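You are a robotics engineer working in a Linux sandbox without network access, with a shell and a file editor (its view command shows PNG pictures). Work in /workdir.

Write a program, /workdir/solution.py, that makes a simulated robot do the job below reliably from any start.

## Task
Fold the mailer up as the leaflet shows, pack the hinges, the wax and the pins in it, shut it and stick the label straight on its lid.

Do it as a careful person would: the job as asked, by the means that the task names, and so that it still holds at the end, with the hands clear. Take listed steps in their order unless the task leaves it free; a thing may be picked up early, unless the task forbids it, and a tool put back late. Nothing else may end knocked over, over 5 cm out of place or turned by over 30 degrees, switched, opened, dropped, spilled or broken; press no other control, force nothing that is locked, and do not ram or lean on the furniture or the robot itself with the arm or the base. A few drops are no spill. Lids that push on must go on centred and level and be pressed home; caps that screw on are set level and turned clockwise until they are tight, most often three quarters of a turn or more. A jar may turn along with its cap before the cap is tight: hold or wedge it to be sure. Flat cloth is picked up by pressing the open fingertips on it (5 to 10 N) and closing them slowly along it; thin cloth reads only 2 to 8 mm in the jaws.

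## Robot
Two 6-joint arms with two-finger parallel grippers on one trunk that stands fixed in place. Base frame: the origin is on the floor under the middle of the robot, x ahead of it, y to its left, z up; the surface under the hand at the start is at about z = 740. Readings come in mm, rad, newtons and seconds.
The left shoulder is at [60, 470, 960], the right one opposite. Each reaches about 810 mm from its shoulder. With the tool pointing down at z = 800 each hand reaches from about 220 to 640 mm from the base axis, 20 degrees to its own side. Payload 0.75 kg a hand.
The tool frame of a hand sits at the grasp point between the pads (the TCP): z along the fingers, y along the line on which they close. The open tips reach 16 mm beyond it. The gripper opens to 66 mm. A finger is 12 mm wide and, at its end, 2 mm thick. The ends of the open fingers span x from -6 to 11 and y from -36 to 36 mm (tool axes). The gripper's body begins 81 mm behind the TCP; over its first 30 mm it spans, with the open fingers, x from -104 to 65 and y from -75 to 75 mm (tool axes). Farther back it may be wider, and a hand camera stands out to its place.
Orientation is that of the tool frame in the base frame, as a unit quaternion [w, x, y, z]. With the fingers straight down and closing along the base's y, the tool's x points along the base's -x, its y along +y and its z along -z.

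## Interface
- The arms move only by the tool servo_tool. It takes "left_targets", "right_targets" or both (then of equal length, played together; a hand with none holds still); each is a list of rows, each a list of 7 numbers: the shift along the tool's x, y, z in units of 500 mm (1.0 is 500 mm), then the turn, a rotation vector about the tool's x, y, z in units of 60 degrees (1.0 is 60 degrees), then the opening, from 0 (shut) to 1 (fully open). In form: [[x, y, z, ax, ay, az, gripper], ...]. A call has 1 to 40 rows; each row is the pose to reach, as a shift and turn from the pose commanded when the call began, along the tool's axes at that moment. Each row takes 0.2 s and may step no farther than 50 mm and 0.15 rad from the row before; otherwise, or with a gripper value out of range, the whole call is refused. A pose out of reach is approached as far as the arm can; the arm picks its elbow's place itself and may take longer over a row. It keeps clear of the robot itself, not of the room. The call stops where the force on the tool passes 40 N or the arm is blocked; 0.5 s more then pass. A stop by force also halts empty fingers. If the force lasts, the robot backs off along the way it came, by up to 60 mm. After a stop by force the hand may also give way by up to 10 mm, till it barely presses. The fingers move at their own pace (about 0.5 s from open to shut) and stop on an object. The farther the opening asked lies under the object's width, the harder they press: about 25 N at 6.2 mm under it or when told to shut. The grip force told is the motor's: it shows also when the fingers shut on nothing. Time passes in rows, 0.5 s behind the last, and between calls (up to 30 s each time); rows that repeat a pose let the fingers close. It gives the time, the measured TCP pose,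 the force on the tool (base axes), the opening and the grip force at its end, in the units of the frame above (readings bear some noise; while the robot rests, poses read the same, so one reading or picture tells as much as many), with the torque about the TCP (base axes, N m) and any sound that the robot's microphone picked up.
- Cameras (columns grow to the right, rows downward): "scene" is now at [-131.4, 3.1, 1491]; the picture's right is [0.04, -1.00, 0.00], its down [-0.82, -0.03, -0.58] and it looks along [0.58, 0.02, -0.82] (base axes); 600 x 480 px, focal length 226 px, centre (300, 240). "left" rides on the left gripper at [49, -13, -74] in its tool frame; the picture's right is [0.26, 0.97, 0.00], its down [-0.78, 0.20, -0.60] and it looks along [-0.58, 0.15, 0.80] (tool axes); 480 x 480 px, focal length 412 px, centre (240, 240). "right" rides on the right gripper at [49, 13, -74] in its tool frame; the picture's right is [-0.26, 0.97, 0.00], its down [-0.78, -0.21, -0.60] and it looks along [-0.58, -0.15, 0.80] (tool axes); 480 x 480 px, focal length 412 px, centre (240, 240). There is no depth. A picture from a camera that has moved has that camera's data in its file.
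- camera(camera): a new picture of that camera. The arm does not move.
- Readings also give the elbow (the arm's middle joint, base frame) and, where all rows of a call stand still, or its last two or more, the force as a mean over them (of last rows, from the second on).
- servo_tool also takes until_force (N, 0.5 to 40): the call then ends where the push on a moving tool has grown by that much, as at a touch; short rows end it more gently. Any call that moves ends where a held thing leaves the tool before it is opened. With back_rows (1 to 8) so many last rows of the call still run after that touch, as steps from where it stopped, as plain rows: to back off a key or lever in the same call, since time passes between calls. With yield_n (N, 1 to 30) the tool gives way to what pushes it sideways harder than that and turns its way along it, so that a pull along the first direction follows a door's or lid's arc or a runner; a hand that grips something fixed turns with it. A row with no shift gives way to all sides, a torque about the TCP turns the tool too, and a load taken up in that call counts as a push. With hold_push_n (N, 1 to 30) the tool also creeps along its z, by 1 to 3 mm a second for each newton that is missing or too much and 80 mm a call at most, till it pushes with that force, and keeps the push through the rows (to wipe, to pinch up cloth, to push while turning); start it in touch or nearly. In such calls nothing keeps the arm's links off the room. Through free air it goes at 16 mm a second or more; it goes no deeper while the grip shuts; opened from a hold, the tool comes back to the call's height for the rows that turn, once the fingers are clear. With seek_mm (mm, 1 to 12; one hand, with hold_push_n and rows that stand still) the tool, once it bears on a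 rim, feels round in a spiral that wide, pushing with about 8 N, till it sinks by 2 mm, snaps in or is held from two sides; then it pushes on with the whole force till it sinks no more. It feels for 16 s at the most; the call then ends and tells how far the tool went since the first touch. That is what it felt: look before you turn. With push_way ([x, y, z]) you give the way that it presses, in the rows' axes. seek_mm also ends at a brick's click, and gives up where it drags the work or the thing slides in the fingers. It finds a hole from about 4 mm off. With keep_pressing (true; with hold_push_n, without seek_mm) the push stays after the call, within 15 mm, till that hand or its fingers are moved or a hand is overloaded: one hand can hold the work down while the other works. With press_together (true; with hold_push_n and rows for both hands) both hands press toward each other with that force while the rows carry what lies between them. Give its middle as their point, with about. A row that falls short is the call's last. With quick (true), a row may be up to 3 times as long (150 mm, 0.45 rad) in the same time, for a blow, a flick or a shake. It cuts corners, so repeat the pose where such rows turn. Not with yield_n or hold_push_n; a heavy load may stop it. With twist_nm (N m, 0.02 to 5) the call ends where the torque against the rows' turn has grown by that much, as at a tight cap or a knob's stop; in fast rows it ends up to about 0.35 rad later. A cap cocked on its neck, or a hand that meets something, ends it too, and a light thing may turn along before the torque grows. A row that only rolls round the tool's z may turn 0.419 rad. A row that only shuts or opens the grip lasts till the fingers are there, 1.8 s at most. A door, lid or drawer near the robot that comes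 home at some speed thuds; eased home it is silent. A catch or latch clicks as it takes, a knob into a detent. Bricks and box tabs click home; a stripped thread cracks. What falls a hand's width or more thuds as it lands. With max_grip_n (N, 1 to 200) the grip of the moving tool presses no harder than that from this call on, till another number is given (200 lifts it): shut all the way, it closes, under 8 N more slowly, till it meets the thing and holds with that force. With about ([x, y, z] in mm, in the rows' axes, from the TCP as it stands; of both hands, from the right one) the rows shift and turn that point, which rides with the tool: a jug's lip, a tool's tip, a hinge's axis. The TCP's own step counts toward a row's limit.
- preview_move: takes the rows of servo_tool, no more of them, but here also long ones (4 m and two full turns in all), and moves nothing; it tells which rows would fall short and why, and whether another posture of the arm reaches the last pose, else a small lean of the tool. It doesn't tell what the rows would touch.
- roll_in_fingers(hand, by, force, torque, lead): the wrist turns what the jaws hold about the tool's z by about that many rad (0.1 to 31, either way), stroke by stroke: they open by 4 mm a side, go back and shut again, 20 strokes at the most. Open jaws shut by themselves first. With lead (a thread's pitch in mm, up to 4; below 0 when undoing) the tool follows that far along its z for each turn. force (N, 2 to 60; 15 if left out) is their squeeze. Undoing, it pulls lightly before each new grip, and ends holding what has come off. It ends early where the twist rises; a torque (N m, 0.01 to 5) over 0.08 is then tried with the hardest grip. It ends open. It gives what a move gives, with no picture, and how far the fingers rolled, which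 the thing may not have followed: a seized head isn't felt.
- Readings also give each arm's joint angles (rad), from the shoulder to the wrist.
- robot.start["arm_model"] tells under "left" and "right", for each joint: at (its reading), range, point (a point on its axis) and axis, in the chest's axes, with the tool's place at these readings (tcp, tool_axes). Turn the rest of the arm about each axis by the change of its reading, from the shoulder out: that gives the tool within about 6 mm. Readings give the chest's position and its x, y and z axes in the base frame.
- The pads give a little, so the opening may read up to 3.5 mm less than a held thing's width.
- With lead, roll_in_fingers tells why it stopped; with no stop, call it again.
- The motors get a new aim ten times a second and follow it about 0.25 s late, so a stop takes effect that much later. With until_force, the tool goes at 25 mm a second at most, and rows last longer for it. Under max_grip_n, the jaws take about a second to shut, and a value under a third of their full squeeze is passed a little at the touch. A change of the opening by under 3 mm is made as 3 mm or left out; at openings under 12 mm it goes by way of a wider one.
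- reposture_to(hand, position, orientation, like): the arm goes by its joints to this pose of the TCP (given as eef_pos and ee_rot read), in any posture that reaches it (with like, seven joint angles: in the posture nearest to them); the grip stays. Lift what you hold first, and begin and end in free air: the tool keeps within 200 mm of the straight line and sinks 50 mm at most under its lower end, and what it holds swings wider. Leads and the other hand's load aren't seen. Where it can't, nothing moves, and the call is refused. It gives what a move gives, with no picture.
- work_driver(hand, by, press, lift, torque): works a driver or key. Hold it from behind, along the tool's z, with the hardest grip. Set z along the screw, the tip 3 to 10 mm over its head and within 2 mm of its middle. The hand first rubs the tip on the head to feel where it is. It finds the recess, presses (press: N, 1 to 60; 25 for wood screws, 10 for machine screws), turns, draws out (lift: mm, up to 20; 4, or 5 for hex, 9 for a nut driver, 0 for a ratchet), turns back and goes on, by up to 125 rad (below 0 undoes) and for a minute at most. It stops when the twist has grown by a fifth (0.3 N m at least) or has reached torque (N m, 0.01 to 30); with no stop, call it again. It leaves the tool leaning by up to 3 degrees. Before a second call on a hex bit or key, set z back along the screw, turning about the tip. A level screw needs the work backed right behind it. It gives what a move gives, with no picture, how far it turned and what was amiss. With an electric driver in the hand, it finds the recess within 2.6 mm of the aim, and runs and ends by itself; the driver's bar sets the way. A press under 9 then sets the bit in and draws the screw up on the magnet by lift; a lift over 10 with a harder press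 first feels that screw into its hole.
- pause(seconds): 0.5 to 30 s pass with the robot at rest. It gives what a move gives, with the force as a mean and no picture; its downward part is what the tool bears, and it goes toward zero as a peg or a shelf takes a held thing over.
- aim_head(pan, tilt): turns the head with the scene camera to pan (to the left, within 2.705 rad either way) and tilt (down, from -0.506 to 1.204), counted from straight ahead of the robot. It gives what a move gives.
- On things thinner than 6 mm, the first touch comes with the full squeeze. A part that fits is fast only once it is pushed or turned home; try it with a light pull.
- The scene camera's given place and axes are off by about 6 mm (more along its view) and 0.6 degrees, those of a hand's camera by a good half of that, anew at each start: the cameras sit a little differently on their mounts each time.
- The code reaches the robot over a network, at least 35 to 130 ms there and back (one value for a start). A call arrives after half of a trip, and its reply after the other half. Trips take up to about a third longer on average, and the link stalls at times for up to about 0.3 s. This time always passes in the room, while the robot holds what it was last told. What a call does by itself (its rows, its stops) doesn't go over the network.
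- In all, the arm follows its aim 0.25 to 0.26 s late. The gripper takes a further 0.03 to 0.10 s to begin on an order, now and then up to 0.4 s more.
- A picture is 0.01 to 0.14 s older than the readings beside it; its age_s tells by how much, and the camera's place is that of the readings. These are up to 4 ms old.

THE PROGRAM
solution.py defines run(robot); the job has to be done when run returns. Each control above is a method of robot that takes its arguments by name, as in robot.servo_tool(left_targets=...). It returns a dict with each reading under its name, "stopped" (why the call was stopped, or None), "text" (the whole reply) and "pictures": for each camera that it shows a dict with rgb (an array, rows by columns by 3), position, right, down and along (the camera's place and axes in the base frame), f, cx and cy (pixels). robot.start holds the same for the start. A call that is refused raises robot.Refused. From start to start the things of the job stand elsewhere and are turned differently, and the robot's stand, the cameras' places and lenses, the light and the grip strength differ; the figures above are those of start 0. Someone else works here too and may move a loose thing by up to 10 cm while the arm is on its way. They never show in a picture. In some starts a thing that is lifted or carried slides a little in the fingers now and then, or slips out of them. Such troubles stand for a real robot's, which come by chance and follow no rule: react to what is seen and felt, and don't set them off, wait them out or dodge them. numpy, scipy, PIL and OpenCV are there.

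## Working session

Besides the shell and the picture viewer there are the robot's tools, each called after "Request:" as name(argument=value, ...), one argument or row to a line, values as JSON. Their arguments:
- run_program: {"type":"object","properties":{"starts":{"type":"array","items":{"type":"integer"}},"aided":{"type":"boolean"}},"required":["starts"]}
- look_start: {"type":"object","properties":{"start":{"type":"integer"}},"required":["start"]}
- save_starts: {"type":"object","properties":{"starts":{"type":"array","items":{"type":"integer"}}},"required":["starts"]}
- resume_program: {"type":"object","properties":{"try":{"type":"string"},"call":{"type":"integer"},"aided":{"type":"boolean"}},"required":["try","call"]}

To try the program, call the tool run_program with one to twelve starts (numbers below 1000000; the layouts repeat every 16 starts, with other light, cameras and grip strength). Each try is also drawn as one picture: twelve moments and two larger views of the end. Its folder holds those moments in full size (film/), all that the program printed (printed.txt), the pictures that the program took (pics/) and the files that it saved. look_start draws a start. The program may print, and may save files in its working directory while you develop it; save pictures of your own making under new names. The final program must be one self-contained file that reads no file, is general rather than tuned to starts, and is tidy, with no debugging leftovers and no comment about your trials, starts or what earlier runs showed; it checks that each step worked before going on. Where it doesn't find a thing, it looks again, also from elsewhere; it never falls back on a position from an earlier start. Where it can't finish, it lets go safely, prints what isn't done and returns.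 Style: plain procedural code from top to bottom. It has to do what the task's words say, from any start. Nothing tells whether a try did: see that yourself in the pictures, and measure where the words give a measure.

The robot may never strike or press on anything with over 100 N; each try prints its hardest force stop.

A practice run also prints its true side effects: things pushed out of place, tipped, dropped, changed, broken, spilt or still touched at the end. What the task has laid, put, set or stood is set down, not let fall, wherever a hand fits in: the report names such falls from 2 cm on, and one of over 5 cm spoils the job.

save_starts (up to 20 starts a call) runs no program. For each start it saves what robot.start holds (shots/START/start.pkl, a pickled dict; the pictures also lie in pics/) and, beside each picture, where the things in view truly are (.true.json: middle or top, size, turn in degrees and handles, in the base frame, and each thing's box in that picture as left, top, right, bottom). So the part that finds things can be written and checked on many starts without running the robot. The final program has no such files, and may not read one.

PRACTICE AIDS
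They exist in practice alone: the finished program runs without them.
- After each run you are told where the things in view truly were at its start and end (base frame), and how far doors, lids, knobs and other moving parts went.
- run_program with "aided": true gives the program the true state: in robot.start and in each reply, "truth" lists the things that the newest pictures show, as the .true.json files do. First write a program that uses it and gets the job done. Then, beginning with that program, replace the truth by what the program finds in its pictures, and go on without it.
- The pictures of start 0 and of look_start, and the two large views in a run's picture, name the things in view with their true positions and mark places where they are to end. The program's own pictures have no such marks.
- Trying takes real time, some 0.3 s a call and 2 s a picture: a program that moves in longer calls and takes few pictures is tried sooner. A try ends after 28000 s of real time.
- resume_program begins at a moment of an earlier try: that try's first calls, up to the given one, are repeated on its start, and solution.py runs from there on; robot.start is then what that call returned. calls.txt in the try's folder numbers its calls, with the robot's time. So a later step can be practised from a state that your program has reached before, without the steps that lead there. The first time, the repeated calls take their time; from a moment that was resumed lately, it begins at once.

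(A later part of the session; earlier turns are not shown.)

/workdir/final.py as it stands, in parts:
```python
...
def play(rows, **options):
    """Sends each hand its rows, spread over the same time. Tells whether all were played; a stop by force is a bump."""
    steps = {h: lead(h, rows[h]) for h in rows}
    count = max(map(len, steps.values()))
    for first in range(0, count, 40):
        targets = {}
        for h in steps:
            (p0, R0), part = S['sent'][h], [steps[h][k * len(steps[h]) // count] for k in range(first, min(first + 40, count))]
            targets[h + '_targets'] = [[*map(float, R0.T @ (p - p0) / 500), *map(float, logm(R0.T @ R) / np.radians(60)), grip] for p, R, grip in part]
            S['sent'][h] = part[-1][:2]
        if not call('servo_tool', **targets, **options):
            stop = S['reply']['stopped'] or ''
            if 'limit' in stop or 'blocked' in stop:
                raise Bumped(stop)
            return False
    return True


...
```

```bash
cd /workdir; ls runs/127_start136 runs/127_start136/film; ls runs/127_start136/pics | grep png | sort -n | tr '\n' ' '; cat dev/p45_shape.py
```

```text
runs/127_start136:
calls.txt
film
film.png
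pics
printed.txt
solution.py

runs/127_start136/film:
00_0s.png
01_76s.png
02_129s.png
03_229s.png
04_428s.png
05_551s.png
06_684s.png
07_830s.png
08_1078s.png
09_1336s.png
10_1424s.png
11_1485s.png
000_left.png 000_right.png 000_scene.png 010_scene.png 013_left.png 016_left.png 019_left.png 022_left.png 025_left.png 029_left.png 032_left.png 035_left.png 037_left.png 042_left.png 045_left.png 048_left.png 051_left.png 053_left.png 057_scene.png 058_scene.png 060_left.png 063_scene.png 065_left.png 068_left.png 070_scene.png 072_left.png 075_scene.png 080_left.png 083_left.png 085_scene.png 091_left.png 112_left.png 116_left.png 120_left.png 122_left.png 126_scene.png 152_left.png 154_left.png 156_left.png 160_scene.png 186_left.png 189_left.png 191_left.png 194_scene.png 214_left.png 216_left.png 218_left.png 222_scene.png 243_left.png 245_left.png 248_left.png 251_scene.png 254_right.png 256_right.png 258_right.png 261_right.png 263_right.png 265_right.png 267_right.png 269_right.png 271_right.png 274_right.png 276_right.png 278_right.png 280_right.png 283_right.png 286_scene.png 287_scene.png 289_right.png 292_left.png 294_left.png 297_left.png 300_scene.png 317_left.png 319_left.png 321_left.png 372_left.png 374_left.png 376_left.png 378_scene.png 393_left.png 395_left.png 398_scene.png 413_left.png 415_left.png 417_scene.png 433_left.png 435_left.png 437_left.png 441_scene.png 472_left.png 474_left.png 476_left.png 478_scene.png 491_left.png 493_left.png 495_left.png 497_left.png 500_left.png 502_scene.png 517_left.png 519_left.png 521_left.png 523_left.png 525_left.png 528_left.png 531_scene.png 546_left.png 548_left.png 550_left.png 552_left.png 554_left.png 557_scene.png 572_left.png 574_left.png 576_left.png 579_scene.png 

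SPANS = {'front': (0, 110), 'back': (0, 110), 'lid': (-60, 95), 'tuck': (-5, 115), 'ear': (-60, 110), 'outer': (0, 95), 'top': (-3, 100), 'inner': (-3, 115), 'wing': (-15, 110)}
BENDS = [{'back': 1, 'lid': -1}, {'back': 1}, {'lid': 1}, {'lid': 1, 'tuck': -2}, {'tuck': 1}, {'front': 1}]
for end in '-+':
    BENDS += [{'outer' + end: 1}, {'outer' + end: 1, 'inner' + end: -2}, {'top' + end: 1, 'inner' + end: -1}] + [{panel + end: 1} for panel in ('inner', 'back ear', 'front ear', 'wing')]
FINGER = np.array([(x, y, z) for xs, ys, z in (((-7, 9), (32, 38), 17), ((-25, 27), (33, 60), -48)) for x in xs for y in ys], float)


def lens(h):
    """A hand's camera at half its size: each pixel's ray, and whether it passes the open fingers."""
    pic, (eye, axes) = S['robot'].start['pictures'][h], S['mount'][h]
    view = dict(eye=eye, axes=axes, f=pic['f'] / 2, centre=np.array([pic['cx'], pic['cy']]) / 2 - 0.5)
    view['clear'] = np.ones(np.array(np.shape(pic['rgb'])[:2]) // 2, np.uint8)
    for side in (-1, 1):
        cv2.fillConvexPoly(view['clear'], cv2.convexHull(project(view, FINGER * [1, side, 1]).astype(np.int32)), 0)
    view['rays'] = np.dstack([(np.indices(view['clear'].shape)[::-1].transpose(1, 2, 0) - view['centre']) / view['f'], view['clear'] * 0 + 1]).astype(np.float32)
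    return view


def evidence(view):
    """What speaks for card or for table at each pixel of the half-size view, and for an edge between neighbours."""
    red, blue, light = (cv2.resize(view[k], None, fx=0.5, fy=0.5, interpolation=cv2.INTER_AREA) for k in ('red', 'blue', 'light'))
    small = dict(lens(view['name']), eye=view['eye'], axes=view['axes'], shade=np.log(light))
    card = np.clip((2 * red - blue - 0.45) / 0.2, -1, 1) * (light > 35) * small['clear']
    small['card'] = card * np.where(card > 0, (blue < 0) & (red > 0.12), (red < 0.15) & (np.abs(blue) < 0.15))
    small['steps'] = [(cv2.GaussianBlur(np.minimum(np.abs(np.diff(small['shade'], axis=k)) / 0.12, 1), (0, 0), 0.7) - 0.25) * np.delete(card > 0, 0, k) for k in (0, 1)]
    return small


def paint(view, box, panels=SHAPES, painted=None):
    """Pictures of which panel shows at each pixel and how near it is, with some panels added to those painted before."""
    number, nearness = (picture.copy() for picture in painted) if painted else (0 * view['clear'], np.zeros(view['clear'].shape, np.float32))
    for panel in panels:
        R, p = placed(panel, box)
        corners = np.array([np.c_[SHAPES[panel], np.full(len(SHAPES[panel]), w)] for w in (-0.8, 0.8)]) @ R.T + p
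        pixels, depths = np.clip(project(view, corners), -999, 999), (corners - view['eye']) @ view['axes'][:, 2]
        (x0, y0), (x1, y1) = np.maximum(pixels.min((0, 1)), 0).astype(int), np.maximum(pixels.max((0, 1)) + 2, 0).astype(int)
        part = np.s_[y0:y1, x0:x1]
        if number[part].size:
            mask = np.zeros_like(number[part])
            for face in pixels:
                cv2.fillPoly(mask, [np.round((face - [x0, y0]) * 16).astype(np.int32)], 1, shift=4)
            near = mask * np.clip(view['rays'][part] @ np.float32(view['axes'].T @ R[:, 2] / (R[:, 2] @ (p - view['eye']))), 1 / depths.max(), 1 / depths.min())
            number[part][near > nearness[part]] = 1 + list(SHAPES).index(panel)
            np.maximum(nearness[part], near, out=nearness[part])
    return number, nearness


def likeness(view, number):
    """How well a painting fits: card on card, each panel evenly lit, and edges between the panels."""
    inside = number > 0
    card, shade, panel = view['card'][inside], view['shade'][inside], number[inside]
    weight = np.maximum(card, 0)
    means = np.bincount(panel, weight * shade, 1) / (np.bincount(panel, weight, 1) + 1e-6)
    uneven = weight @ np.minimum(np.abs(shade - means[panel]) / 0.25, 1)
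    return card.sum() - 0.15 * uneven + 4 * sum(step[np.diff(number, axis=k) != 0].sum() for k, step in enumerate(view['steps']))


def insight(view, box):
    """For each panel: by how many pixels, summed along its rim as far as that shows, the rim moves when the panel turns a degree."""
    P, T, N = rims(box)
    arms = np.concatenate([(RIMS[k][0][:, :2] - PANELS[k][1]) @ PANELS[k][2] if k in PANELS else 0 * RIMS[k][0][:, 0] for k in RIMS])
    x, (number, nearness) = project(view, P), paint(view, box)
    along, motion = project(view, P + T) - x, project(view, P + N * np.radians(arms)[:, None]) - x
    shows = sample(view['clear'], x, 0) * (sample(nearness, x, 1) * ((P - view['eye']) @ view['axes'][:, 2]) < 1.015)
    gain = shows * np.abs(along[:, 0] * motion[:, 1] - along[:, 1] * motion[:, 0]) * np.where(sample(cv2.erode(number, disk(2)), x, 1) > 0, 0.5, 1)
    return np.array([gain[RIM_OWNER == panel].sum() for panel in PANELS])


def locked(box):
    """The panels that a side holds fast once it is rolled over and locked."""
    ends = [end for end in '-+' if box['outer' + end] > 76 and box['top' + end] + box['inner' + end] > 155]
    return [panel + end for end in ends for panel in ('top', 'inner', 'front ear', 'back ear')] + S['fast']


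def lineage(panel):
    return [panel] + (lineage(PANELS[panel][0]) if panel in PANELS else [])


def bend_to_fit(views, shape, guesses, turns, bends=BENDS):
    """Turns one crease or pair of creases after another to the angle that fits the views best. Gives how well they fit, and the angles."""
    angles = np.array([[guess[panel] for panel in PANELS] for guess in guesses])
    trust = np.where(np.ptp(angles, axis=0) > 0, 15, 40)
    for bend in [bend for bend in bends if not set(bend) & set(locked(shape))]:
        moving = [panel for panel in SHAPES if set(lineage(panel)) & set(bend)]
        rests = [paint(view, shape, [panel for panel in SHAPES if panel not in moving]) for view in views]

        def merit(box):
            doubt = np.log1p((([box[panel] for panel in PANELS] - angles) / 8) ** 2) + 3 * (np.arange(len(angles))[:, None] > 0)
            return sum(likeness(view, paint(view, box, moving, rest)[0]) for view, rest in zip(views, rests)) - trust @ doubt.min(0)

        boxes = [dict(shape, **{panel: np.clip(shape[panel] + turn * way, *SPANS[panel.strip('-+').split()[-1]]) for panel, way in bend.items()}) for turn in turns]
        best, shape = max(((merit(box), box) for box in {tuple(box.values()): box for box in boxes}.values()), key=lambda option: option[0])
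    return best, shape


def line_up(views, box):
    """Shifts the mailer, turns its creases and lets each camera err a little, till its outline lies on the edges in all views. Also tells whether it does."""
    keys, spread = ['x', 'y', 'yaw', *PANELS], np.r_[10, 10, 0.05, [0.01 if panel in locked(box) else 4 for panel in PANELS], np.tile(np.repeat([1.5, 0.005], 3), len(views))]
    x = np.zeros(len(spread))

    def state(x):
        a = x * spread
        return ({k: box[k] + d for k, d in zip(keys, a)},
                [dict(view, eye=view['eye'] + e[:3], axes=expm(e[3:]) @ view['axes']) for view, e in zip(views, a[len(keys):].reshape(-1, 6))])

    for reach in (12, 7, 4, 3):
        now, moved = state(x)
        outlines = [silhouette(view, now) for view in moved]

        def pixels(x):
            bent, cameras = state(x)
            P, _, N = rims(bent)
            return [project(view, P[index] + face * N[index]) for view, (index, face, _) in zip(cameras, outlines)]

        edges = [find_edges(view, at_pixels, n, reach) for view, at_pixels, (_, _, n) in zip(moved, pixels(x), outlines)]

        def misses(x):
            return np.concatenate([((at_pixels - target) * n).sum(1)[found] for at_pixels, (target, found, _), (_, _, n) in zip(pixels(x), edges, outlines)])

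        miss, step = misses(x), np.zeros(len(x))
        J = np.array([misses(x + 0.05 * d) - miss for d in np.eye(len(x))]).T / 0.05
        for _ in range(8):
            weighted = 0.25 * J.T / (1 + ((miss + J @ step) / max(reach / 5, 0.7)) ** 2)
            step = -np.linalg.solve(weighted @ J + np.eye(len(x)), weighted @ miss + x)
        x = x + step
    good = (np.abs(miss + J @ step) < 1.5).sum()
    return *state(x), good > max(60, 0.4 * sum(lit.sum() for _, _, lit in edges))


def make_out(views, guesses):
    """Finds the mailer's place and angles that fit the views best, searching from each guess at them. Tells whether they fit well."""
    small, found = [evidence(view) for view in views], []

    def aligned(box):
        box, moved, _ = line_up(views, box)
        return box, [dict(half, eye=view['eye'], axes=view['axes']) for half, view in zip(small, moved)]

    for guess in [guess for k, guess in enumerate(guesses) if k == 0 or max(abs(guess[panel] - guesses[0][panel]) for panel in PANELS) > 25]:
        S['box'] = dict(guess)
        _, x, y, yaw = max(spot_mailer(view, guess['yaw'] + np.radians(np.arange(-24, 25, 3))) for view in views)
        box, halves = aligned(dict(guess, x=x, y=y, yaw=yaw))
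        found.append((*bend_to_fit(halves, box, guesses, (0, -6, 6, -12, 12)), halves))
    _, box, halves = max(found, key=lambda option: option[0])
    shown = [{panel: 1} for panel, gain in zip(PANELS, sum(insight(half, box) for half in halves)) if gain > 2 and not panel.startswith('top')]
    box, halves = aligned(bend_to_fit(halves, box, guesses, range(-120, 121, 5), shown)[1])
    box, _, good = line_up(views, bend_to_fit(halves, box, guesses, (0, -2, 2, -4, 4, -7, 7))[1])
    S['box'] = {key: float(value) for key, value in (box if good else guesses[0]).items()}
    return good
```

View /workdir/runs/127_start136/film.png

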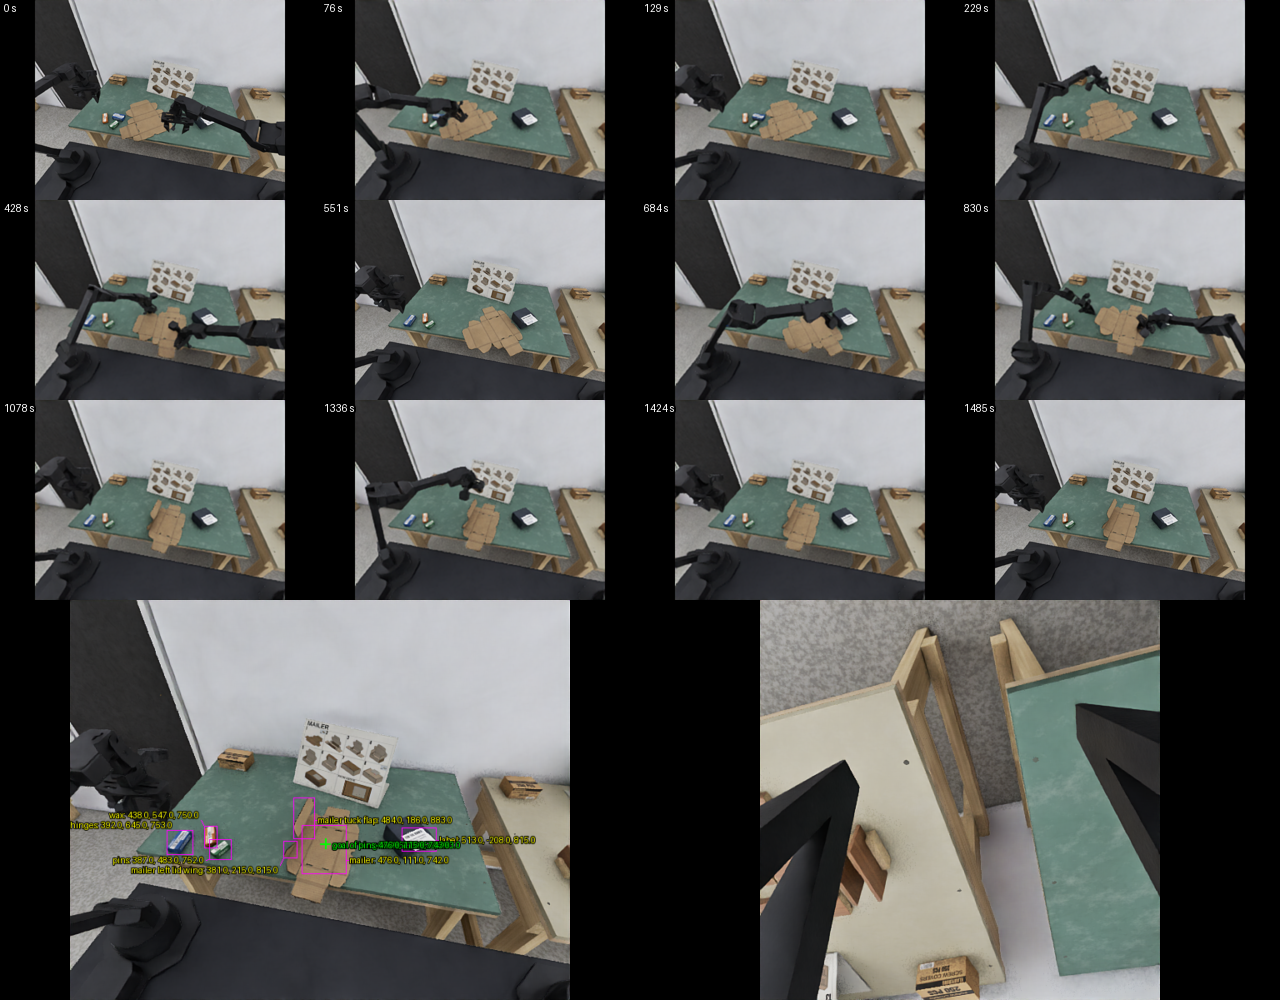

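```bash
cd /workdir; cat > dev/mo.py <<'E'
import sys,cv2,numpy as np,glob
run,cols=sys.argv[1],int(sys.argv[2]); t=[]
for n in sys.argv[3:]:
    f=glob.glob('/workdir/runs/%s/pics/%03d_*.png'%(run,int(n)))[0]; im=cv2.imread(f)
    if 'scene' in f: im=cv2.resize(im[170:410,180:420],(480,480),interpolation=cv2.INTER_CUBIC)
    im=cv2.resize(im,(400,400),interpolation=cv2.INTER_AREA); cv2.putText(im,f.split('/')[-1][:-4],(5,20),0,0.6,(0,0,255),2); t.append(im)
while len(t)%cols: t.append(t[0]*0)
cv2.imwrite('/workdir/m.png',np.vstack([np.hstack(t[i:i+cols]) for i in range(0,len(t),cols)]))
E
python dev/mo.py 127_start136 4 251 287 292 294 297 300 317 319 321 372 374 376; sed -n '283,345p' runs/127_start136/calls.txt | tr '\n' ';' | sed 's/servo_tool/S/g; s/ s / /g'
```

```text
283 788.4 S;284 789.2 S;285 791.0 S;286 797.8 S;287 798.5 S;288 799.3 S;289 800.1 S;290 801.0 S;291 802.0 S;292 802.8 S;293 804.3 S;294 805.1 S;295 806.7 S;296 807.5 S;297 809.6 S;298 810.4 S;299 812.6 S;300 813.6 S;301 815.8 S;302 817.7 S;303 824.3 pause;304 829.5 S;305 832.9 S;306 834.5 S;307 835.2 S;308 836.4 S;309 837.2 S;310 838.1 S;311 839.0 S;312 840.0 S;313 841.0 S;314 842.1 S;315 842.9 S;316 843.7 S;317 845.5 S;318 854.0 pause;319 857.4 S;320 864.6 S;321 866.8 S;322 876.5 S;323 879.6 S;324 889.3 S;325 890.3 S;326 890.4 camera;327 895.8 S;328 895.9 camera;329 901.7 S;330 901.8 camera;331 916.1 S;332 916.2 camera;333 926.6 S;334 927.6 S;335 928.4 S;336 929.2 S;337 930.0 S;338 932.8 S;339 933.7 S;340 934.5 S;341 935.3 S;342 936.1 S;343 937.1 S;344 938.0 S;345 939.8 S;
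```

View /workdir/m.png

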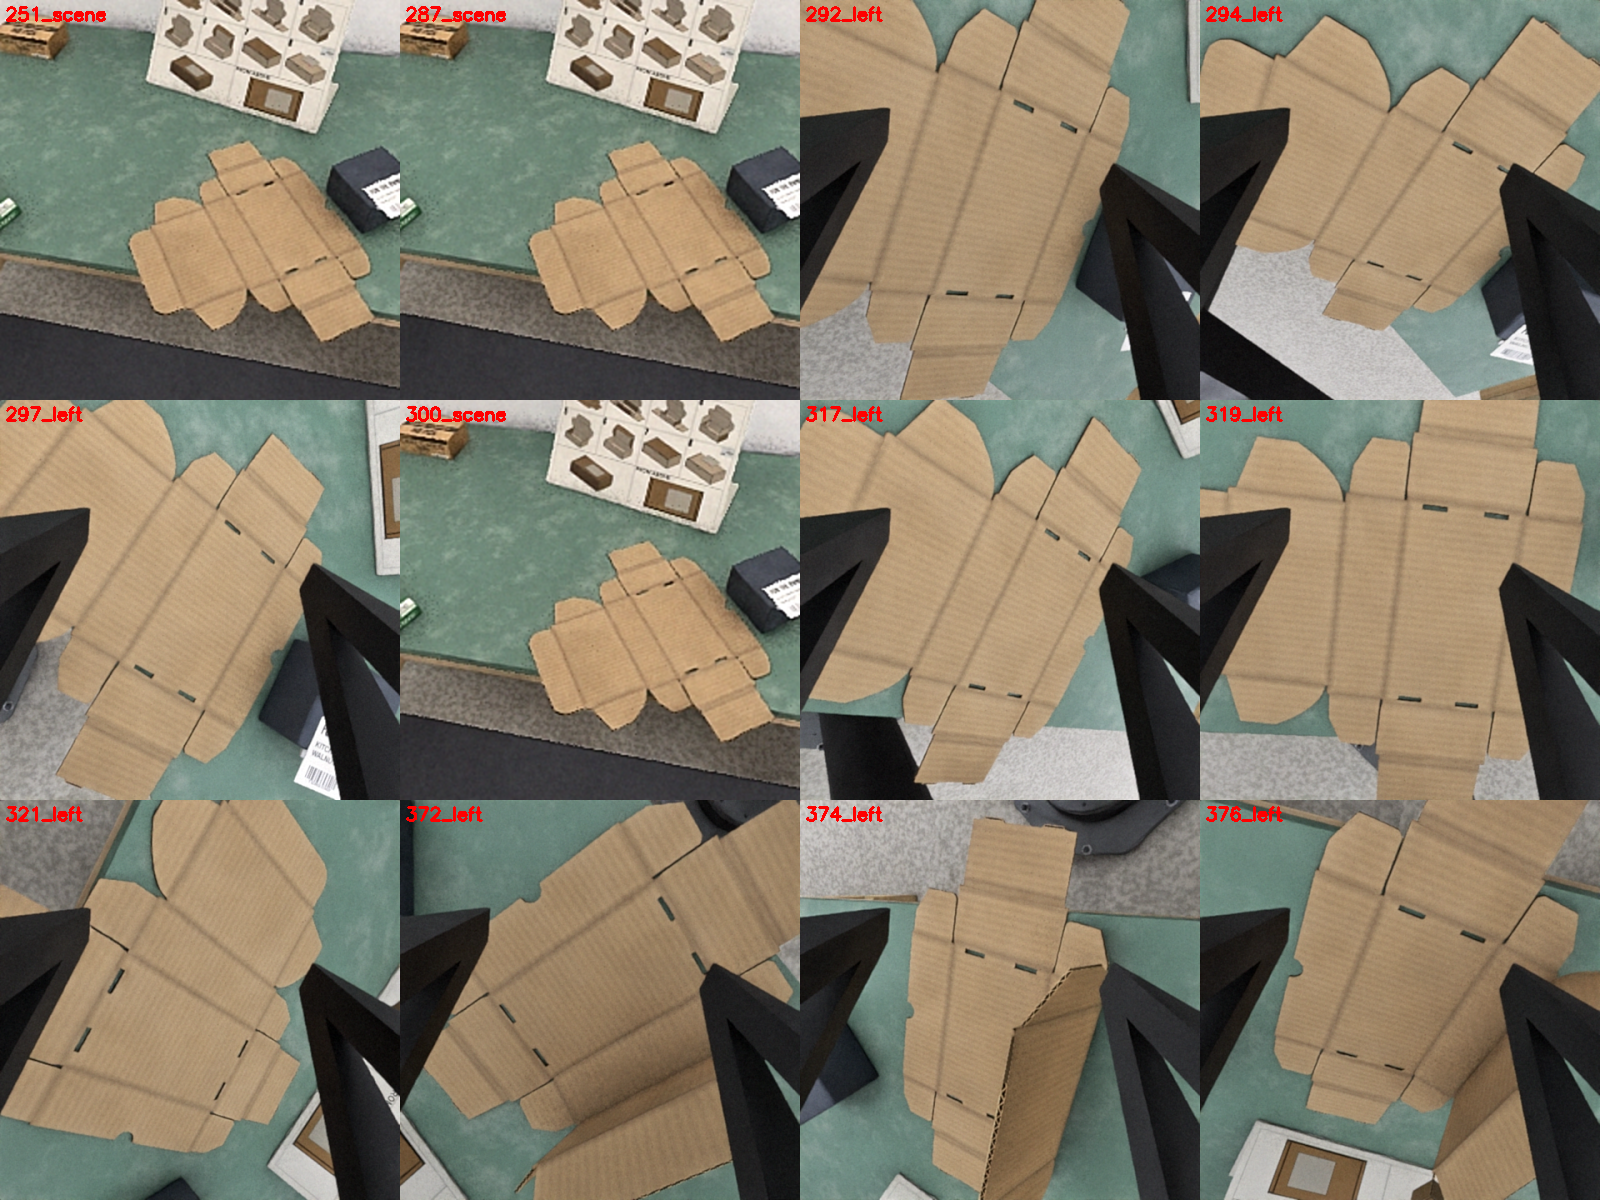

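```bash
cd /workdir; ls runs/127_start133/pics | grep png | sort -n | tail -62 | tr '\n' ' '
```

```text
1082_scene.png 1095_left.png 1097_left.png 1132_left.png 1134_left.png 1136_left.png 1142_left.png 1163_left.png 1165_left.png 1170_left.png 1192_left.png 1194_left.png 1198_left.png 1220_left.png 1222_left.png 1224_left.png 1226_scene.png 1239_left.png 1241_left.png 1244_scene.png 1259_right.png 1261_right.png 1286_left.png 1288_left.png 1293_left.png 1299_left.png 1319_right.png 1322_right.png 1324_right.png 1326_right.png 1328_right.png 1337_left.png 1347_left.png 1387_right.png 1389_right.png 1399_left.png 1405_left.png 1432_right.png 1434_right.png 1445_right.png 1447_right.png 1449_scene.png 1451_right.png 1453_scene.png 1471_left.png 1473_left.png 1475_scene.png 1491_left.png 1493_left.png 1496_scene.png 1510_left.png 1512_left.png 1515_scene.png 1528_left.png 1530_left.png 1542_right.png 1548_left.png 1549_left.png 1554_left.png 1559_left.png 1577_left.png 1623_left.png 
```

```bash
cd /workdir; python dev/mo.py 127_start133 4 1286 1288 1293 1299 1319 1324 1337 1347 1387 1389 1399 1405 1432 1434 1445 1471; cp m.png m1.png;  python dev/mo.py 127_start133 4 1447 1473 1491 1512 1528 1548 1577 1623
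```

```text
(no output)
```

View /workdir/m1.png

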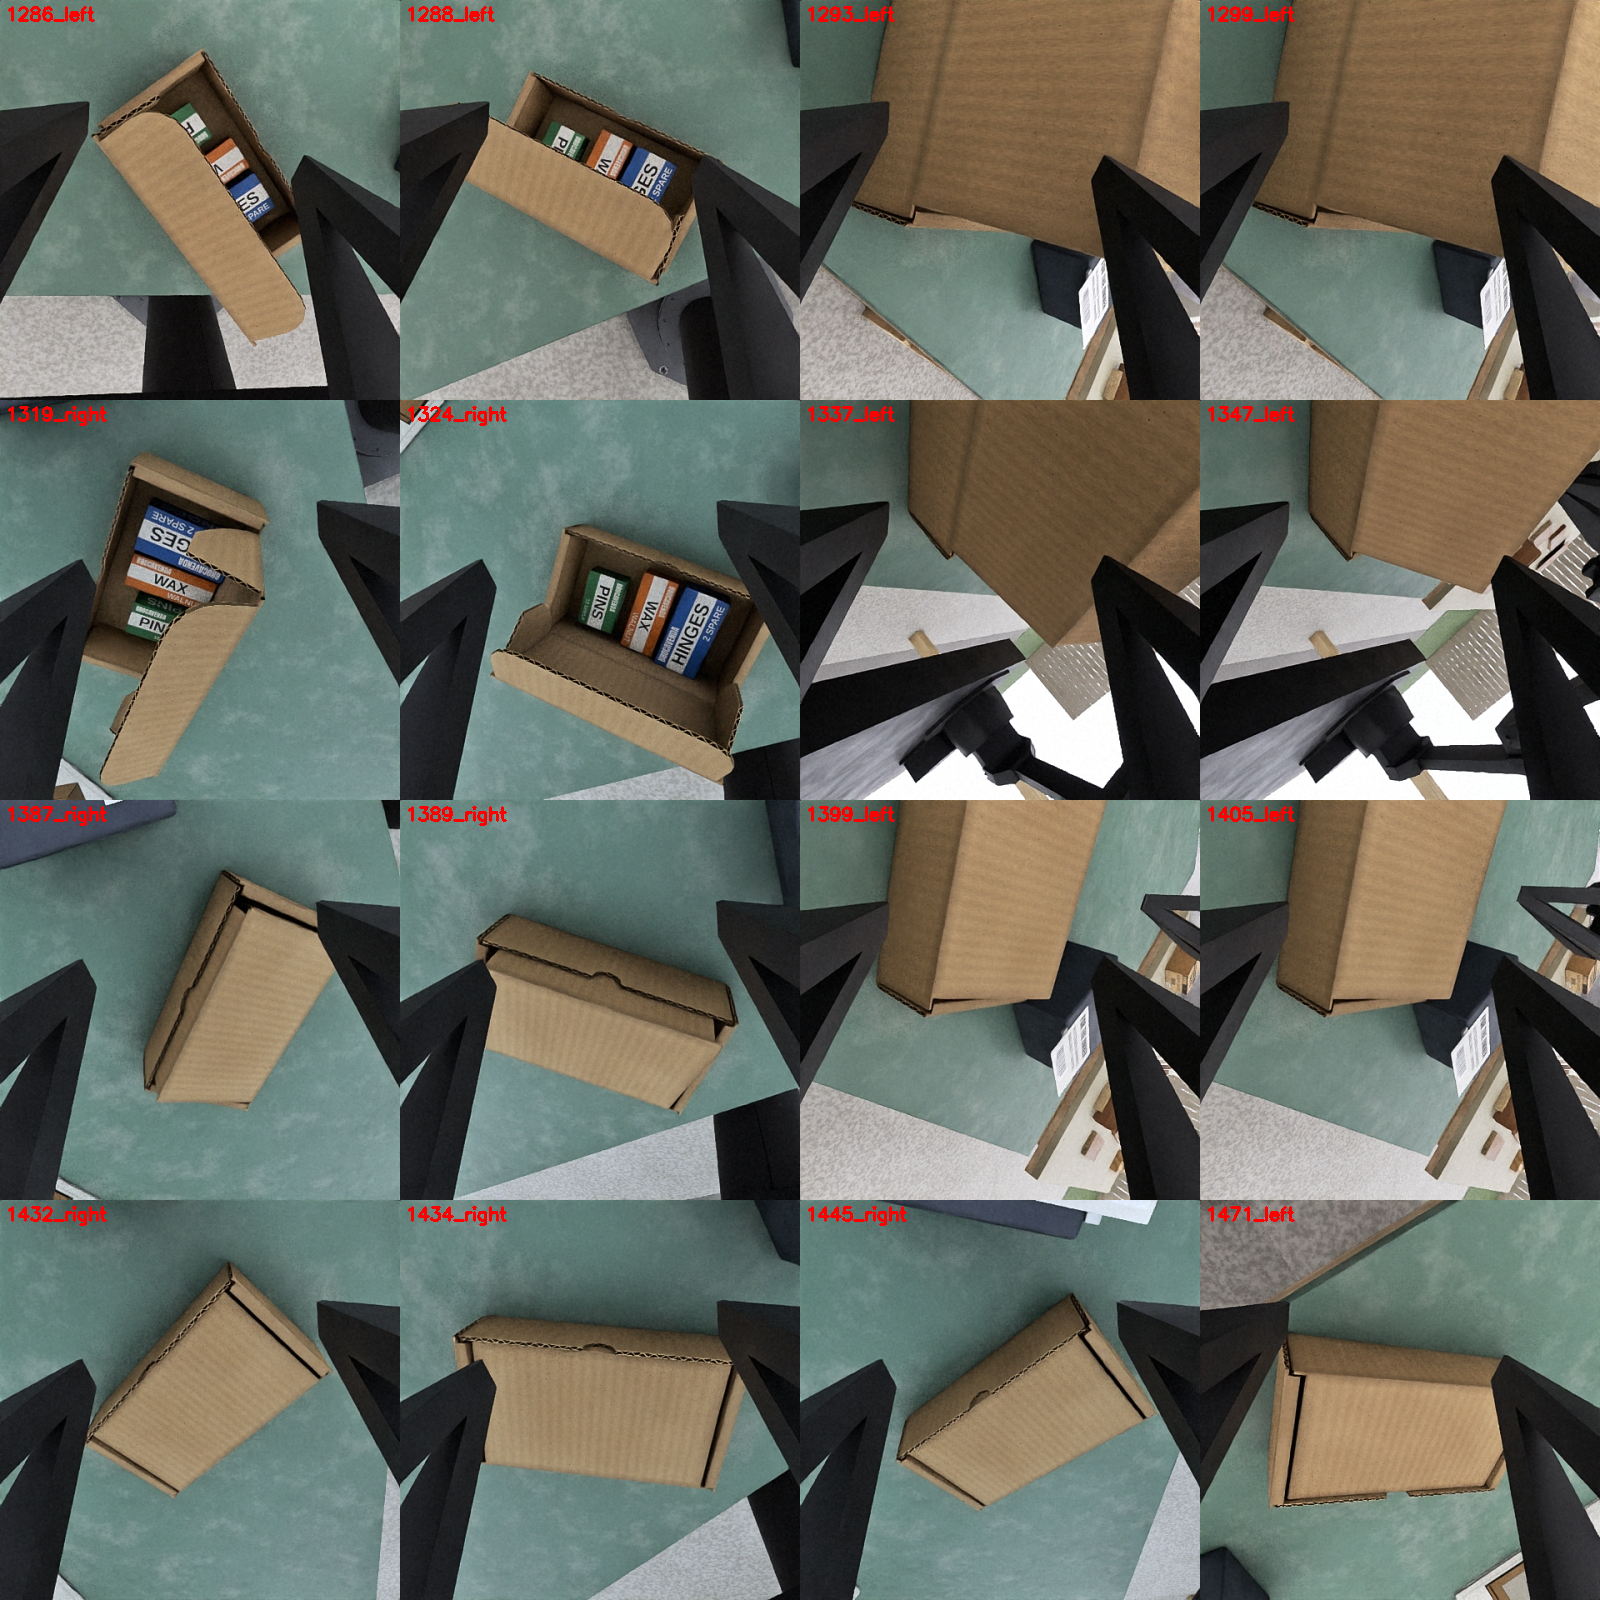

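View /workdir/m.png

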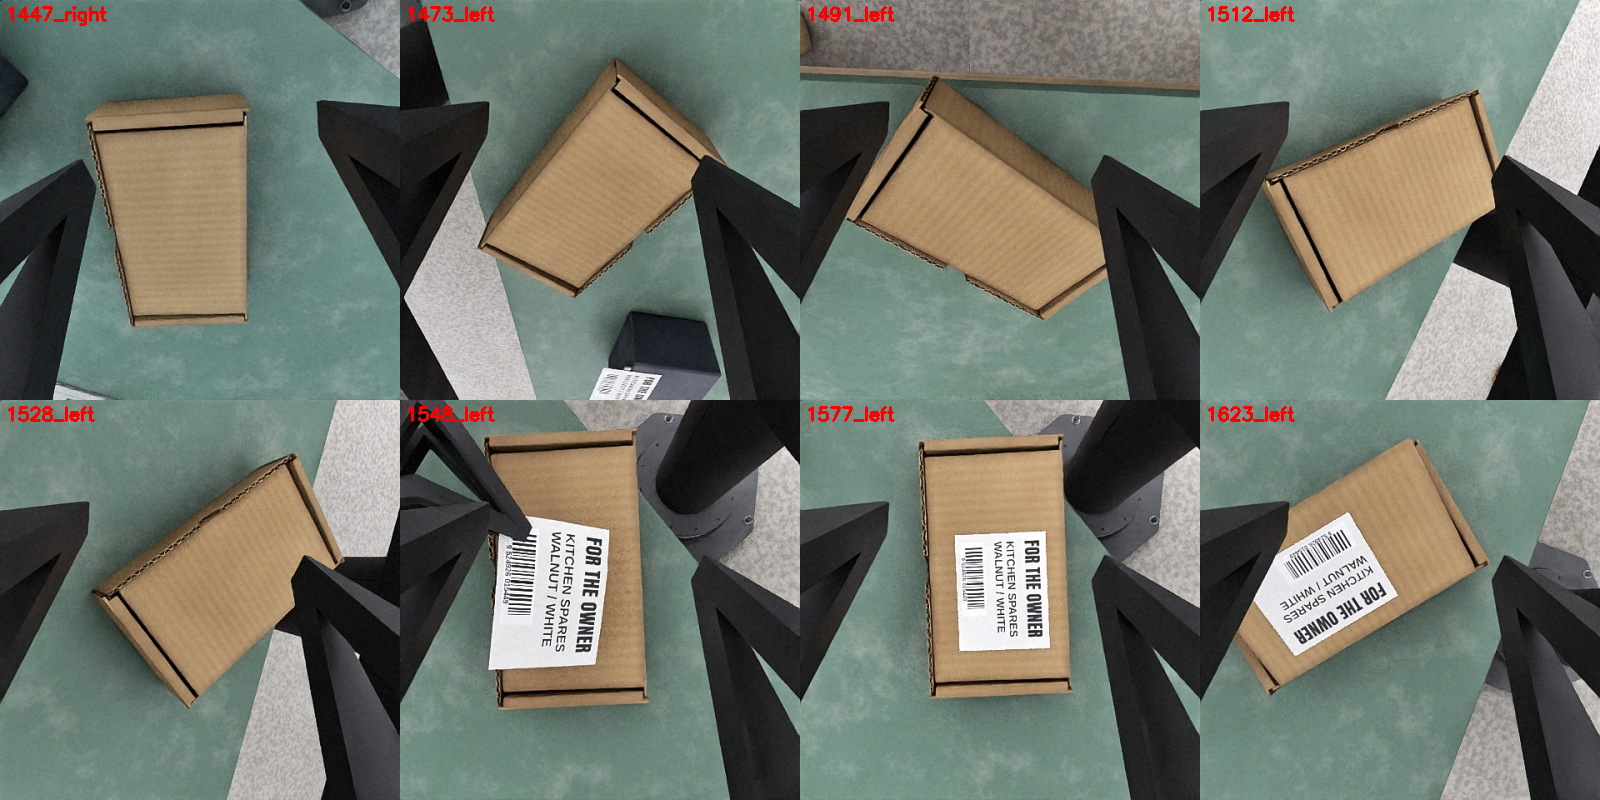

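```bash
cd /workdir; cat > dev/w2.py <<'E'
import glob,re
for r in sorted(glob.glob('runs/12[256]_*')+glob.glob('runs/11[79]_*')):
    L=open(r+'/log.txt').read().split('\n'); out=[]; on=False; mx=0
    for l in L:
        if 'FOLD_TUCK' in l: on=True
        if not on: continue
        m=re.search(r' w [mjt] .*tuck(\d+)',l)
        if m: mx=max(mx,int(m.group(1)))
        k=re.search(r'^ *\d+ +([A-Z_]+|X .*)( |$)',l)
        if k and k.group(1) not in('TEXT',): out.append(k.group(1)[:30].replace('_LABEL','').replace('PRESS','PR').replace('FOLD_TUCK','FT').replace('TUCK_IN','TI'))
        if ' seen ' in l or 'END' in l:
            s='%s/%s'%((re.findall(r'lid[:?](-?\d+)',l) or [0])[0],(re.findall(r'tuck[:?](-?\d+)',l) or [0])[0])
            if out and out[-1].split('^')[0]!=s and not s.startswith('-3'): out.append(s+('^%d'%mx if mx else '')); mx=0
    if out: print(r[5:].replace('start',''),' '.join(out).replace(' STICK TACK PR BACK_OUT END',' L').replace('PR_LID','PL'))
E
python dev/w2.py | cut -c1-150; ls runs/127_start133/film; tail -62 runs/127_start133/calls.txt | tr '\n' ';' | sed 's/servo_tool/S/g; s/ s / /g'
```

```text
117_34 FT 4/59^109 TI 87/93^129 PL 91/88^93 STICK PR X X X BACK_OUT END 91/88
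117_35 FT 4/55^106 TI 87/92^126 PL 91/89^92 STICK X BACK_OUT X X BACK_OUT END 91/89
117_37 FT 4/60^108 TI 66/103^136 TI 87/93^103 PL 91/89^93 STICK PR BACK_OUT END 91/88
117_39 FT 4/57^110 TI 86/93^125 PL 91/88^93 STICK PR X X BACK_OUT END 91/88
119_44 FT 5/56^108 TI 90/89^116 PL 91/88^89 L 92/88
119_45 FT 4/59^109 TI 87/92^120 PL 91/88^92 L 92/88
119_46 FT 4/57^106 TI 88/91^138 PL 91/88^91 L 91/88
119_47 FT 4/58^106 TI 87/92^136 PL 91/88^92 STICK 91/88 TACK REFUSED BACK_OUT 91/88 TACK TACK TACK X BACK_OUT END 92/88
119_48 FT 4/58^107 TI 89/90^119 PL 90/89^90 L 92/88
119_49 FT 4/58^108 TI 87/93^119 PL 91/88^93 L 92/88
119_54 FT 4/56^107 TI 49/60^114 TI 90/90^115 PL 91/88^90 L 92/88
119_57 FT 4/55^106 TI 89/91^115 PL 91/89^91 STICK 91/88 TACK PR BACK_OUT END 92/88
119_58 FT 4/60^105 TI 89/91^119 PL 91/88^91 L 92/88
119_59 FT 5/59^106 TI 91/88^120 PL 92/88^88 L 92/88
122_61 FT 4/58^112 TI 86/93^123 PL 91/89^93 L 92/88
122_65 FT 4/62^112 TI 86/93^115 PL 91/88^93 STICK 91/88 TACK PR BACK_OUT END 92/88
122_66 FT 4/60^109 TI 88/92^130 PL 91/88^92 L 91/88
122_67 FT 5/56^107 TI 88/92^117 PL 90/89^92 L 92/88
122_69 FT 4/58^106 TI 87/92^137 PL 91/88^92 L 91/88
122_71 FT 4/58^105 TI 86/93^133 PL 91/88^93 L 91/88
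122_72 FT 0/61^111 TI 0/56^74 TI UNSEEN UNSEEN UNSEEN UNSEEN BACK_OUT END -6/59^64
122_73 FT 0/63^109 TI 88/91^130 PL 91/89^91 L 91/88
122_74 FT 4/58^106 TI 88/92^130 PL 91/88^92 L 91/88
122_75 FT 4/56^108 TI 88/91^116 PL 92/88^91 STICK TACK TACK X TACK X TACK X BACK_OUT END 57/22
125_100 FT 4/60^109 TI 84/95^130 PL 91/88^95 STICK 91/88 TACK PR BACK_OUT END 91/88
125_104 FT 4/59^107 TI 88/92^121 PL 89/90^92 STICK 92/88 TACK PR BACK_OUT END 92/88
125_76 FT 4/57^109 TI 90/90^119 PL 92/88^90 STICK 91/88 92/88 TACK PR BACK_OUT END 92/88
125_78 FT 4/60^108 TI 87/93^131 PL 91/88^93 L 91/88
125_80 FT 4/55^106 TI 90/90^116 PL 91/89^90 STICK 91/88 TACK PR BACK_OUT END 92/88
125_87 FT 4/59^106 TI 86/94^138 PL 91/88^94 L 92/88
125_88 FT 4/59^108 TI 89/91^122 PL 91/89^91 STICK 92/88 TACK PR BACK_OUT END 92/88
125_91 FT 0/59^109 TI 88/91^119 PL 91/88^91 STICK 92/88 91/88 TACK PR BACK_OUT END 92/88
125_95 FT 4/58^106 TI 90/90^136 PL 91/88^90 STICK 91/88 TACK PR BACK_OUT END 91/88
126_111 FT 4/62^109 TI 78/99^135 PL 91/88^99 STICK 92/88 TACK PR BACK_OUT END 91/88
126_113 FT 4/59^108 TI 86/93^130 PL 91/88^93 L 91/88
126_114 FT 4/61^109 TI 88/92^136 PL 91/88^92 L 91/88
126_115 FT 4/58^108 TI 88/92^131 PL 90/89^92 L 91/88
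126_116 FT 4/60^108 TI 87/92^128 PL 91/89^92 STICK 92/88 TACK PR BACK_OUT END 91/88
126_117 FT 4/61^109 TI 88/92^138 PL 90/89^92 STICK X BACK_OUT END 90/89
126_118 FT 4/61^110 TI 91/88^123 PL 92/88^88 STICK 91/88 TACK PR BACK_OUT END 92/88
126_121 FT 4/59^108 TI 86/93^131 PL 91/88^93 STICK 91/88 TACK PR BACK_OUT END 91/88
126_123 FT 4/54^106 TI 88/92^113 PL 90/89^92 STICK 91/88 92/88 TACK PR BACK_OUT END 92/88
126_124 FT 4/56^106 TI 90/90^120 PL 92/88^90 STICK 91/88 TACK PR BACK_OUT END 92/88
126_125 FT 0/57^108 TI 88/92^121 PL 91/89^92 L 92/88
00_0s.png
01_124s.png
02_361s.png
03_602s.png
04_1113s.png
05_1551s.png
06_2015s.png
07_2407s.png
08_3042s.png
09_3617s.png
10_3888s.png
11_4194s.png
1498 4001.0 S;1499 4001.8 S;1500 4004.0 S;1501 4006.3 S;1502 4009.3 S;1503 4011.3 S;1504 4013.5 S;1505 4015.6 S;1506 4016.5 S;1507 4018.9 S;1508 4021.2 S;1509 4029.8 S;1510 4033.0 S;1511 4036.8 S;1512 4036.8 camera;1513 4041.5 S;1514 4042.7 S;1515 4051.4 S;1516 4054.9 S;1517 4056.6 S;1518 4057.4 S;1519 4066.2 S;1520 4069.8 S;1521 4071.3 S;1522 4072.2 S;1523 4072.9 S;1524 4073.7 S;1525 4082.4 S;1526 4086.0 S;1527 4087.6 S;1528 4088.5 S;1529 4089.3 S;1530 4090.1 S;1531 4098.7 S;1532 4102.3 S;1533 4103.9 S;1534 4104.7 S;1535 4113.4 S;1536 4116.9 S;1537 4118.8 S;1538 4127.5 S;1539 4131.2 S;1540 4133.0 S;1541 4133.8 S;1542 4134.6 S;1543 4135.4 S;1544 4144.0 S;1545 4147.6 S;1546 4149.6 S;1547 4158.3 S;1548 4161.9 S;1549 4163.9 S;1550 4164.7 S;1551 4165.5 S;1552 4166.3 S;1553 4174.9 S;1554 4178.5 S;1555 4180.3 S;1556 4183.4 S;1557 4183.5 camera;1558 4192.3 S;1559 4193.5 S;
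```

```bash
cd /workdir; awk '$1>=1456 && $1<=1553' runs/126_start117/log.txt | cut -c1-170
```

```text
1456  seen l [-7.3 -2.1 -0.1] 2 (425 14 45) front:89 back:91 lid:4 tuck:61 i-:86 w-:95 i+:91 w+:91 
1456  TUCK_IN ['lid'] t=4663
1456   by right 0.42
1465    w t r [  1  29 169] [ 1 -2  1] F [ 1 -1  3] g0/26 l [ 62 101 126] [ 3  1 -5] F [0 0 1] g66/0 | [ 7 -4] 0 lid4 tuck61 w-95 w+91
1467    w t r [  0   5 157] [ 0  2 -1] F [9 1 0] g0/26 l [ 62 102 126] [ 3  1 -5] F [1 0 0] g66/0 | [ 7 -4] 0 lid16 tuck69 w-95 w+91
1469    w t r [ -1 -22 142] [-1 -1  1] F [4 0 4] g0/26 l [ 62 102 126] [ 3  1 -6] F [ 0 -1  2] g66/0 | [ 7 -4] 0 lid30 tuck69 w-95 w+91
1471    w t r [ -1 -43 122] [-1 -2  3] F [ 0 -1  4] g0/26 l [ 62 102 126] [ 3  2 -6] F [0 0 1] g66/0 | [ 7 -4] 0 lid43 tuck69 w-95 w+91
1473    w t r [  0 -44 120] [ 0 -3  1] F [0 0 5] g0/25 l [ 62 102 126] [ 3  2 -6] F [0 0 1] g66/0 | [ 7 -4] 0 lid44 tuck71 w-95 w+91
1475    w t r [  0 -44 120] [ 0 -4  1] F [0 0 4] g0/26 l [ 62 102 126] [ 3  2 -6] F [0 0 0] g66/0 | [ 7 -4] 0 lid44 tuck71 w-95 w+91
1477    w t r [  0 -44 119] [ 0 -3  0] F [ 1 -1  4] g0/26 l [ 62 102 126] [ 3  2 -6] F [-1  1  1] g66/0 | [ 7 -4] 0 lid45 tuck73 w-95 w+91
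1479    w t r [  0 -43 118] [ 0 -3  0] F [-1 -1  4] g0/26 l [ 62 102 126] [ 3  2 -6] F [0 0 0] g66/0 | [ 7 -4] 0 lid44 tuck76 w-95 w+91
1480   stroke 3N r e [ 0 -3  0] F [-1 -1  4] g 0 26 (425 15 45) front:89 back:91 lid:44 tuck:76 i-?86 w-:95 i+?91 w+:91
1481   lid up share 0.00
1483   w m r [  0 -43 118] [ 0 -2 -1] F [-5  0  3] g0/26 l [ 5 44 74] [ 2  1 -1] F [0 4 2] g66/0 | [ 7 -2] 0 lid44 tuck76 w-95 w+91
1488   w m r [  0 -44 116] [ 0 -3 -3] F [-4 -1  2] g0/26 l [ 2 35 69] [ 6 -1  0] F [1 7 5] g66/0 | [ 7 -5] 0 lid50 tuck68 w-95 w+91
1490   w m r [  0 -64 115] [ 0 -3  0] F [0 1 1] g0/26 l [ 1 34 69] [ 5 -2  1] F [0 4 4] g66/0 | [ 6 -7] 0 lid48 tuck62 w-95 w+91
1492   w t r [  1 -59 100] [ 1 -7  3] F [ 0 -1  3] g0/26 l [-2 34 68] [ 2 -1 -1] F [0 3 2] g66/0 | [ 6 -7] 0 lid51 tuck82 w-95 w+91
1494   w t r [  1 -58  98] [ 1 -6  1] F [ 2 -1  4] g0/26 l [-3 36 67] [ 2  0 -2] F [-1  5  2] g66/0 | [ 6 -6] -1 lid51 tuck84 w-95 w+91
1496   w t r [ -1 -51  92] [-1 -8  2] F [ 1 -2  3] g0/25 l [-3 35 67] [ 1  0 -1] F [0 0 1] g66/0 | [ 5 -2] -1 lid53 tuck94 w-95 w+91
1498   w t r [ -1 -49  89] [-1 -6 -1] F [-4 -4  4] g0/26 l [-3 35 67] [ 1  0 -2] F [1 0 1] g66/0 | [ 4 -2] -1 lid53 tuck100 w-95 w+91
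1500   w t r [  2 -43  87] [  2 -12  -1] F [ 1 -5  3] g0/26 l [-3 36 67] [ 1  0 -2] F [1 4 3] g66/0 | [ 5 -2] -1 lid53 tuck111 w-95 w+91
1502   w t r [  1 -36  85] [ 1 -5 -2] F [ 0 -6  1] g0/26 l [-3 36 67] [ 1  0 -2] F [0 3 3] g66/0 | [ 5 -2] -1 lid53 tuck126 w-95 w+91
1504   w t r [ -1 -31  85] [-1  0 -2] F [ 1 -4  1] g0/26 l [-3 35 69] [1 0 0] F [2 1 2] g66/0 | [ 5 -3] -2 lid51 tuck134 w-95 w+91
1506   w t r [ -1 -31  78] [-1  6  0] F [-6 -3  1] g0/26 l [-4 35 68] [1 2 1] F [-1  9  4] g66/0 | [ 5 -3] -2 lid56 tuck138 w-95 w+91
1508   w t r [ -1 -31  78] [-1  6  0] F [-6 -3  2] g0/26 l [-3 35 68] [1 2 1] F [0 9 4] g66/0 | [ 5 -3] -2 lid56 tuck138 w-95 w+91
1510   w t r [ -1 -38  70] [-1  4  0] F [-4 -2  1] g0/26 l [-3 32 67] [1 1 3] F [0 9 5] g66/0 | [ 5 -4] -2 lid60 tuck132 w-95 w+91
1512   w t r [  1 -44  66] [1 2 0] F [-3 -2  1] g0/26 l [-3 29 65] [1 0 4] F [-1  9  7] g66/0 | [ 5 -5] -2 lid65 tuck128 w-95 w+91
1514   w t r [  0 -44  66] [0 1 0] F [-4 -3  0] g0/26 l [-3 28 64] [ 1 -1  3] F [1 7 7] g66/0 | [ 6 -6] -2 lid66 tuck127 w-95 w+91
1516   w t r [-25 -70  88] [-2 -1 -2] F [ 6 -1 -3] g0/26 l [-3 29 62] [1 0 0] F [-1  5  4] g66/0 | [ 5 -4] -3 lid69 tuck103 w-95 w+91
1518    w t r [-25 -70  88] [-3 -1 -2] F [ 5 -2 -5] g0/26 l [-3 28 56] [ 1  1 -1] F [0 7 4] g66/0 | [ 5 -4] -3 lid80 tuck98 w-95 w+91
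1520    w t r [-26 -70  88] [-3 -1 -2] F [ 6 -1 -5] g0/26 l [-3 24 53] [ 1 -1  0] F [0 8 5] g66/0 | [ 6 -4] -3 lid87 tuck92 w-95 w+91
1521   stroke 2N l e [ 2 -1  0] F [0 8 5] g 66 0 (425 13 42) front:89 back:91 lid:87 tuck:92 i-?86 w-:95 i+:91 w+:91
1523   w m r [-26 -70  88] [-3 -1 -2] F [ 5 -2 -4] g0/26 l [17 32 73] [ 4  2 -4] F [ 0 -7 -4] g66/0 | [ 6 -4] -3 lid88 tuck92 w+91
1530  seen l [-7.1 -1.9  0.2] 2 (425 13 42) front:89 back:91 lid:88 tuck:92 i-:86 w-:95 i+:91 w+:91 
1530  PRESS_LID t=4828
1530   by right 0.32
1534    w t r [ -3 -29  86] [-3  0 -1] F [1 1 2] g0/26 | [ 7 -3] 0 lid88 tuck92 w-95 w+91
1536    w t r [ -5 -35  64] [-5 -2 -9] F [-1  0  2] g0/26 | [ 7 -3] 0 lid88 tuck92 w-95 w+91
1538    w t r [ -4 -35  64] [-4 -2 -8] F [ 1 -1 -2] g0/26 | [ 7 -3] 0 lid88 tuck92 w-95 w+91
1540    w t r [ -4 -35  55] [-4  0 -2] F [0 0 4] g0/26 | [ 7 -3] 0 lid89 tuck90 w-95 w+91
1542    w t r [ -4 -35  53] [-4  0 -4] F [-7  0  4] g0/26 | [ 7 -3] 0 lid90 tuck89 w-95 w+91
1544    w t r [ -2 -36  54] [-2 -1 -3] F [-4  0  1] g0/26 | [ 7 -3] 0 lid90 tuck89 w-95 w+91
1546    w t r [ -1 -36  56] [-1 -1 -1] F [-3  1  0] g0/26 | [ 7 -3] 0 lid90 tuck89 w-95 w+91
1547   stroke 2N r e [-1 -1 -1] F [-3  1  0] g 0 26 (425 13 42) front:89 back:91 lid:90 tuck:89 i-:86 w-:95 i+?91 w+:91
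1553  seen l [-7.2 -2.6  0.2] 2 (425 13 42) front:89 back:91 lid:90 tuck:89 i-:86 w-:95 i+:91 w+:91 | w-+6
1553  STICK_LABEL t=4885
```

```bash
cd /workdir; ls runs/127_start140/pics | grep png | sort -n | tail -64 | tr '\n' ' ' | sed 's/.png//g'
```

```text
594_left 596_left 618_right 620_right 622_right 650_left 652_left 654_left 657_scene 672_left 674_left 676_left 701_left 703_left 705_left 707_scene 723_left 725_left 727_left 757_left 759_left 761_left 795_left 797_left 799_left 801_scene 816_left 818_left 820_left 830_left 832_left 834_left 902_left 904_left 906_left 908_scene 924_left 926_left 976_left 978_left 980_left 982_scene 996_left 998_left 1115_left 1117_left 1119_left 1169_left 1171_left 1173_left 1175_scene 1218_left 1220_left 1222_left 1224_scene 1268_left 1270_left 1272_left 1274_scene 1285_left 1287_left 1399_left 1401_left 1403_left 
```

```bash
cd /workdir; python dev/mo.py 127_start140 4 830 832 902 904 924 926 976 978 980 996 1115 1117 1119 1169 1220 1401
```

```text
(no output)
```

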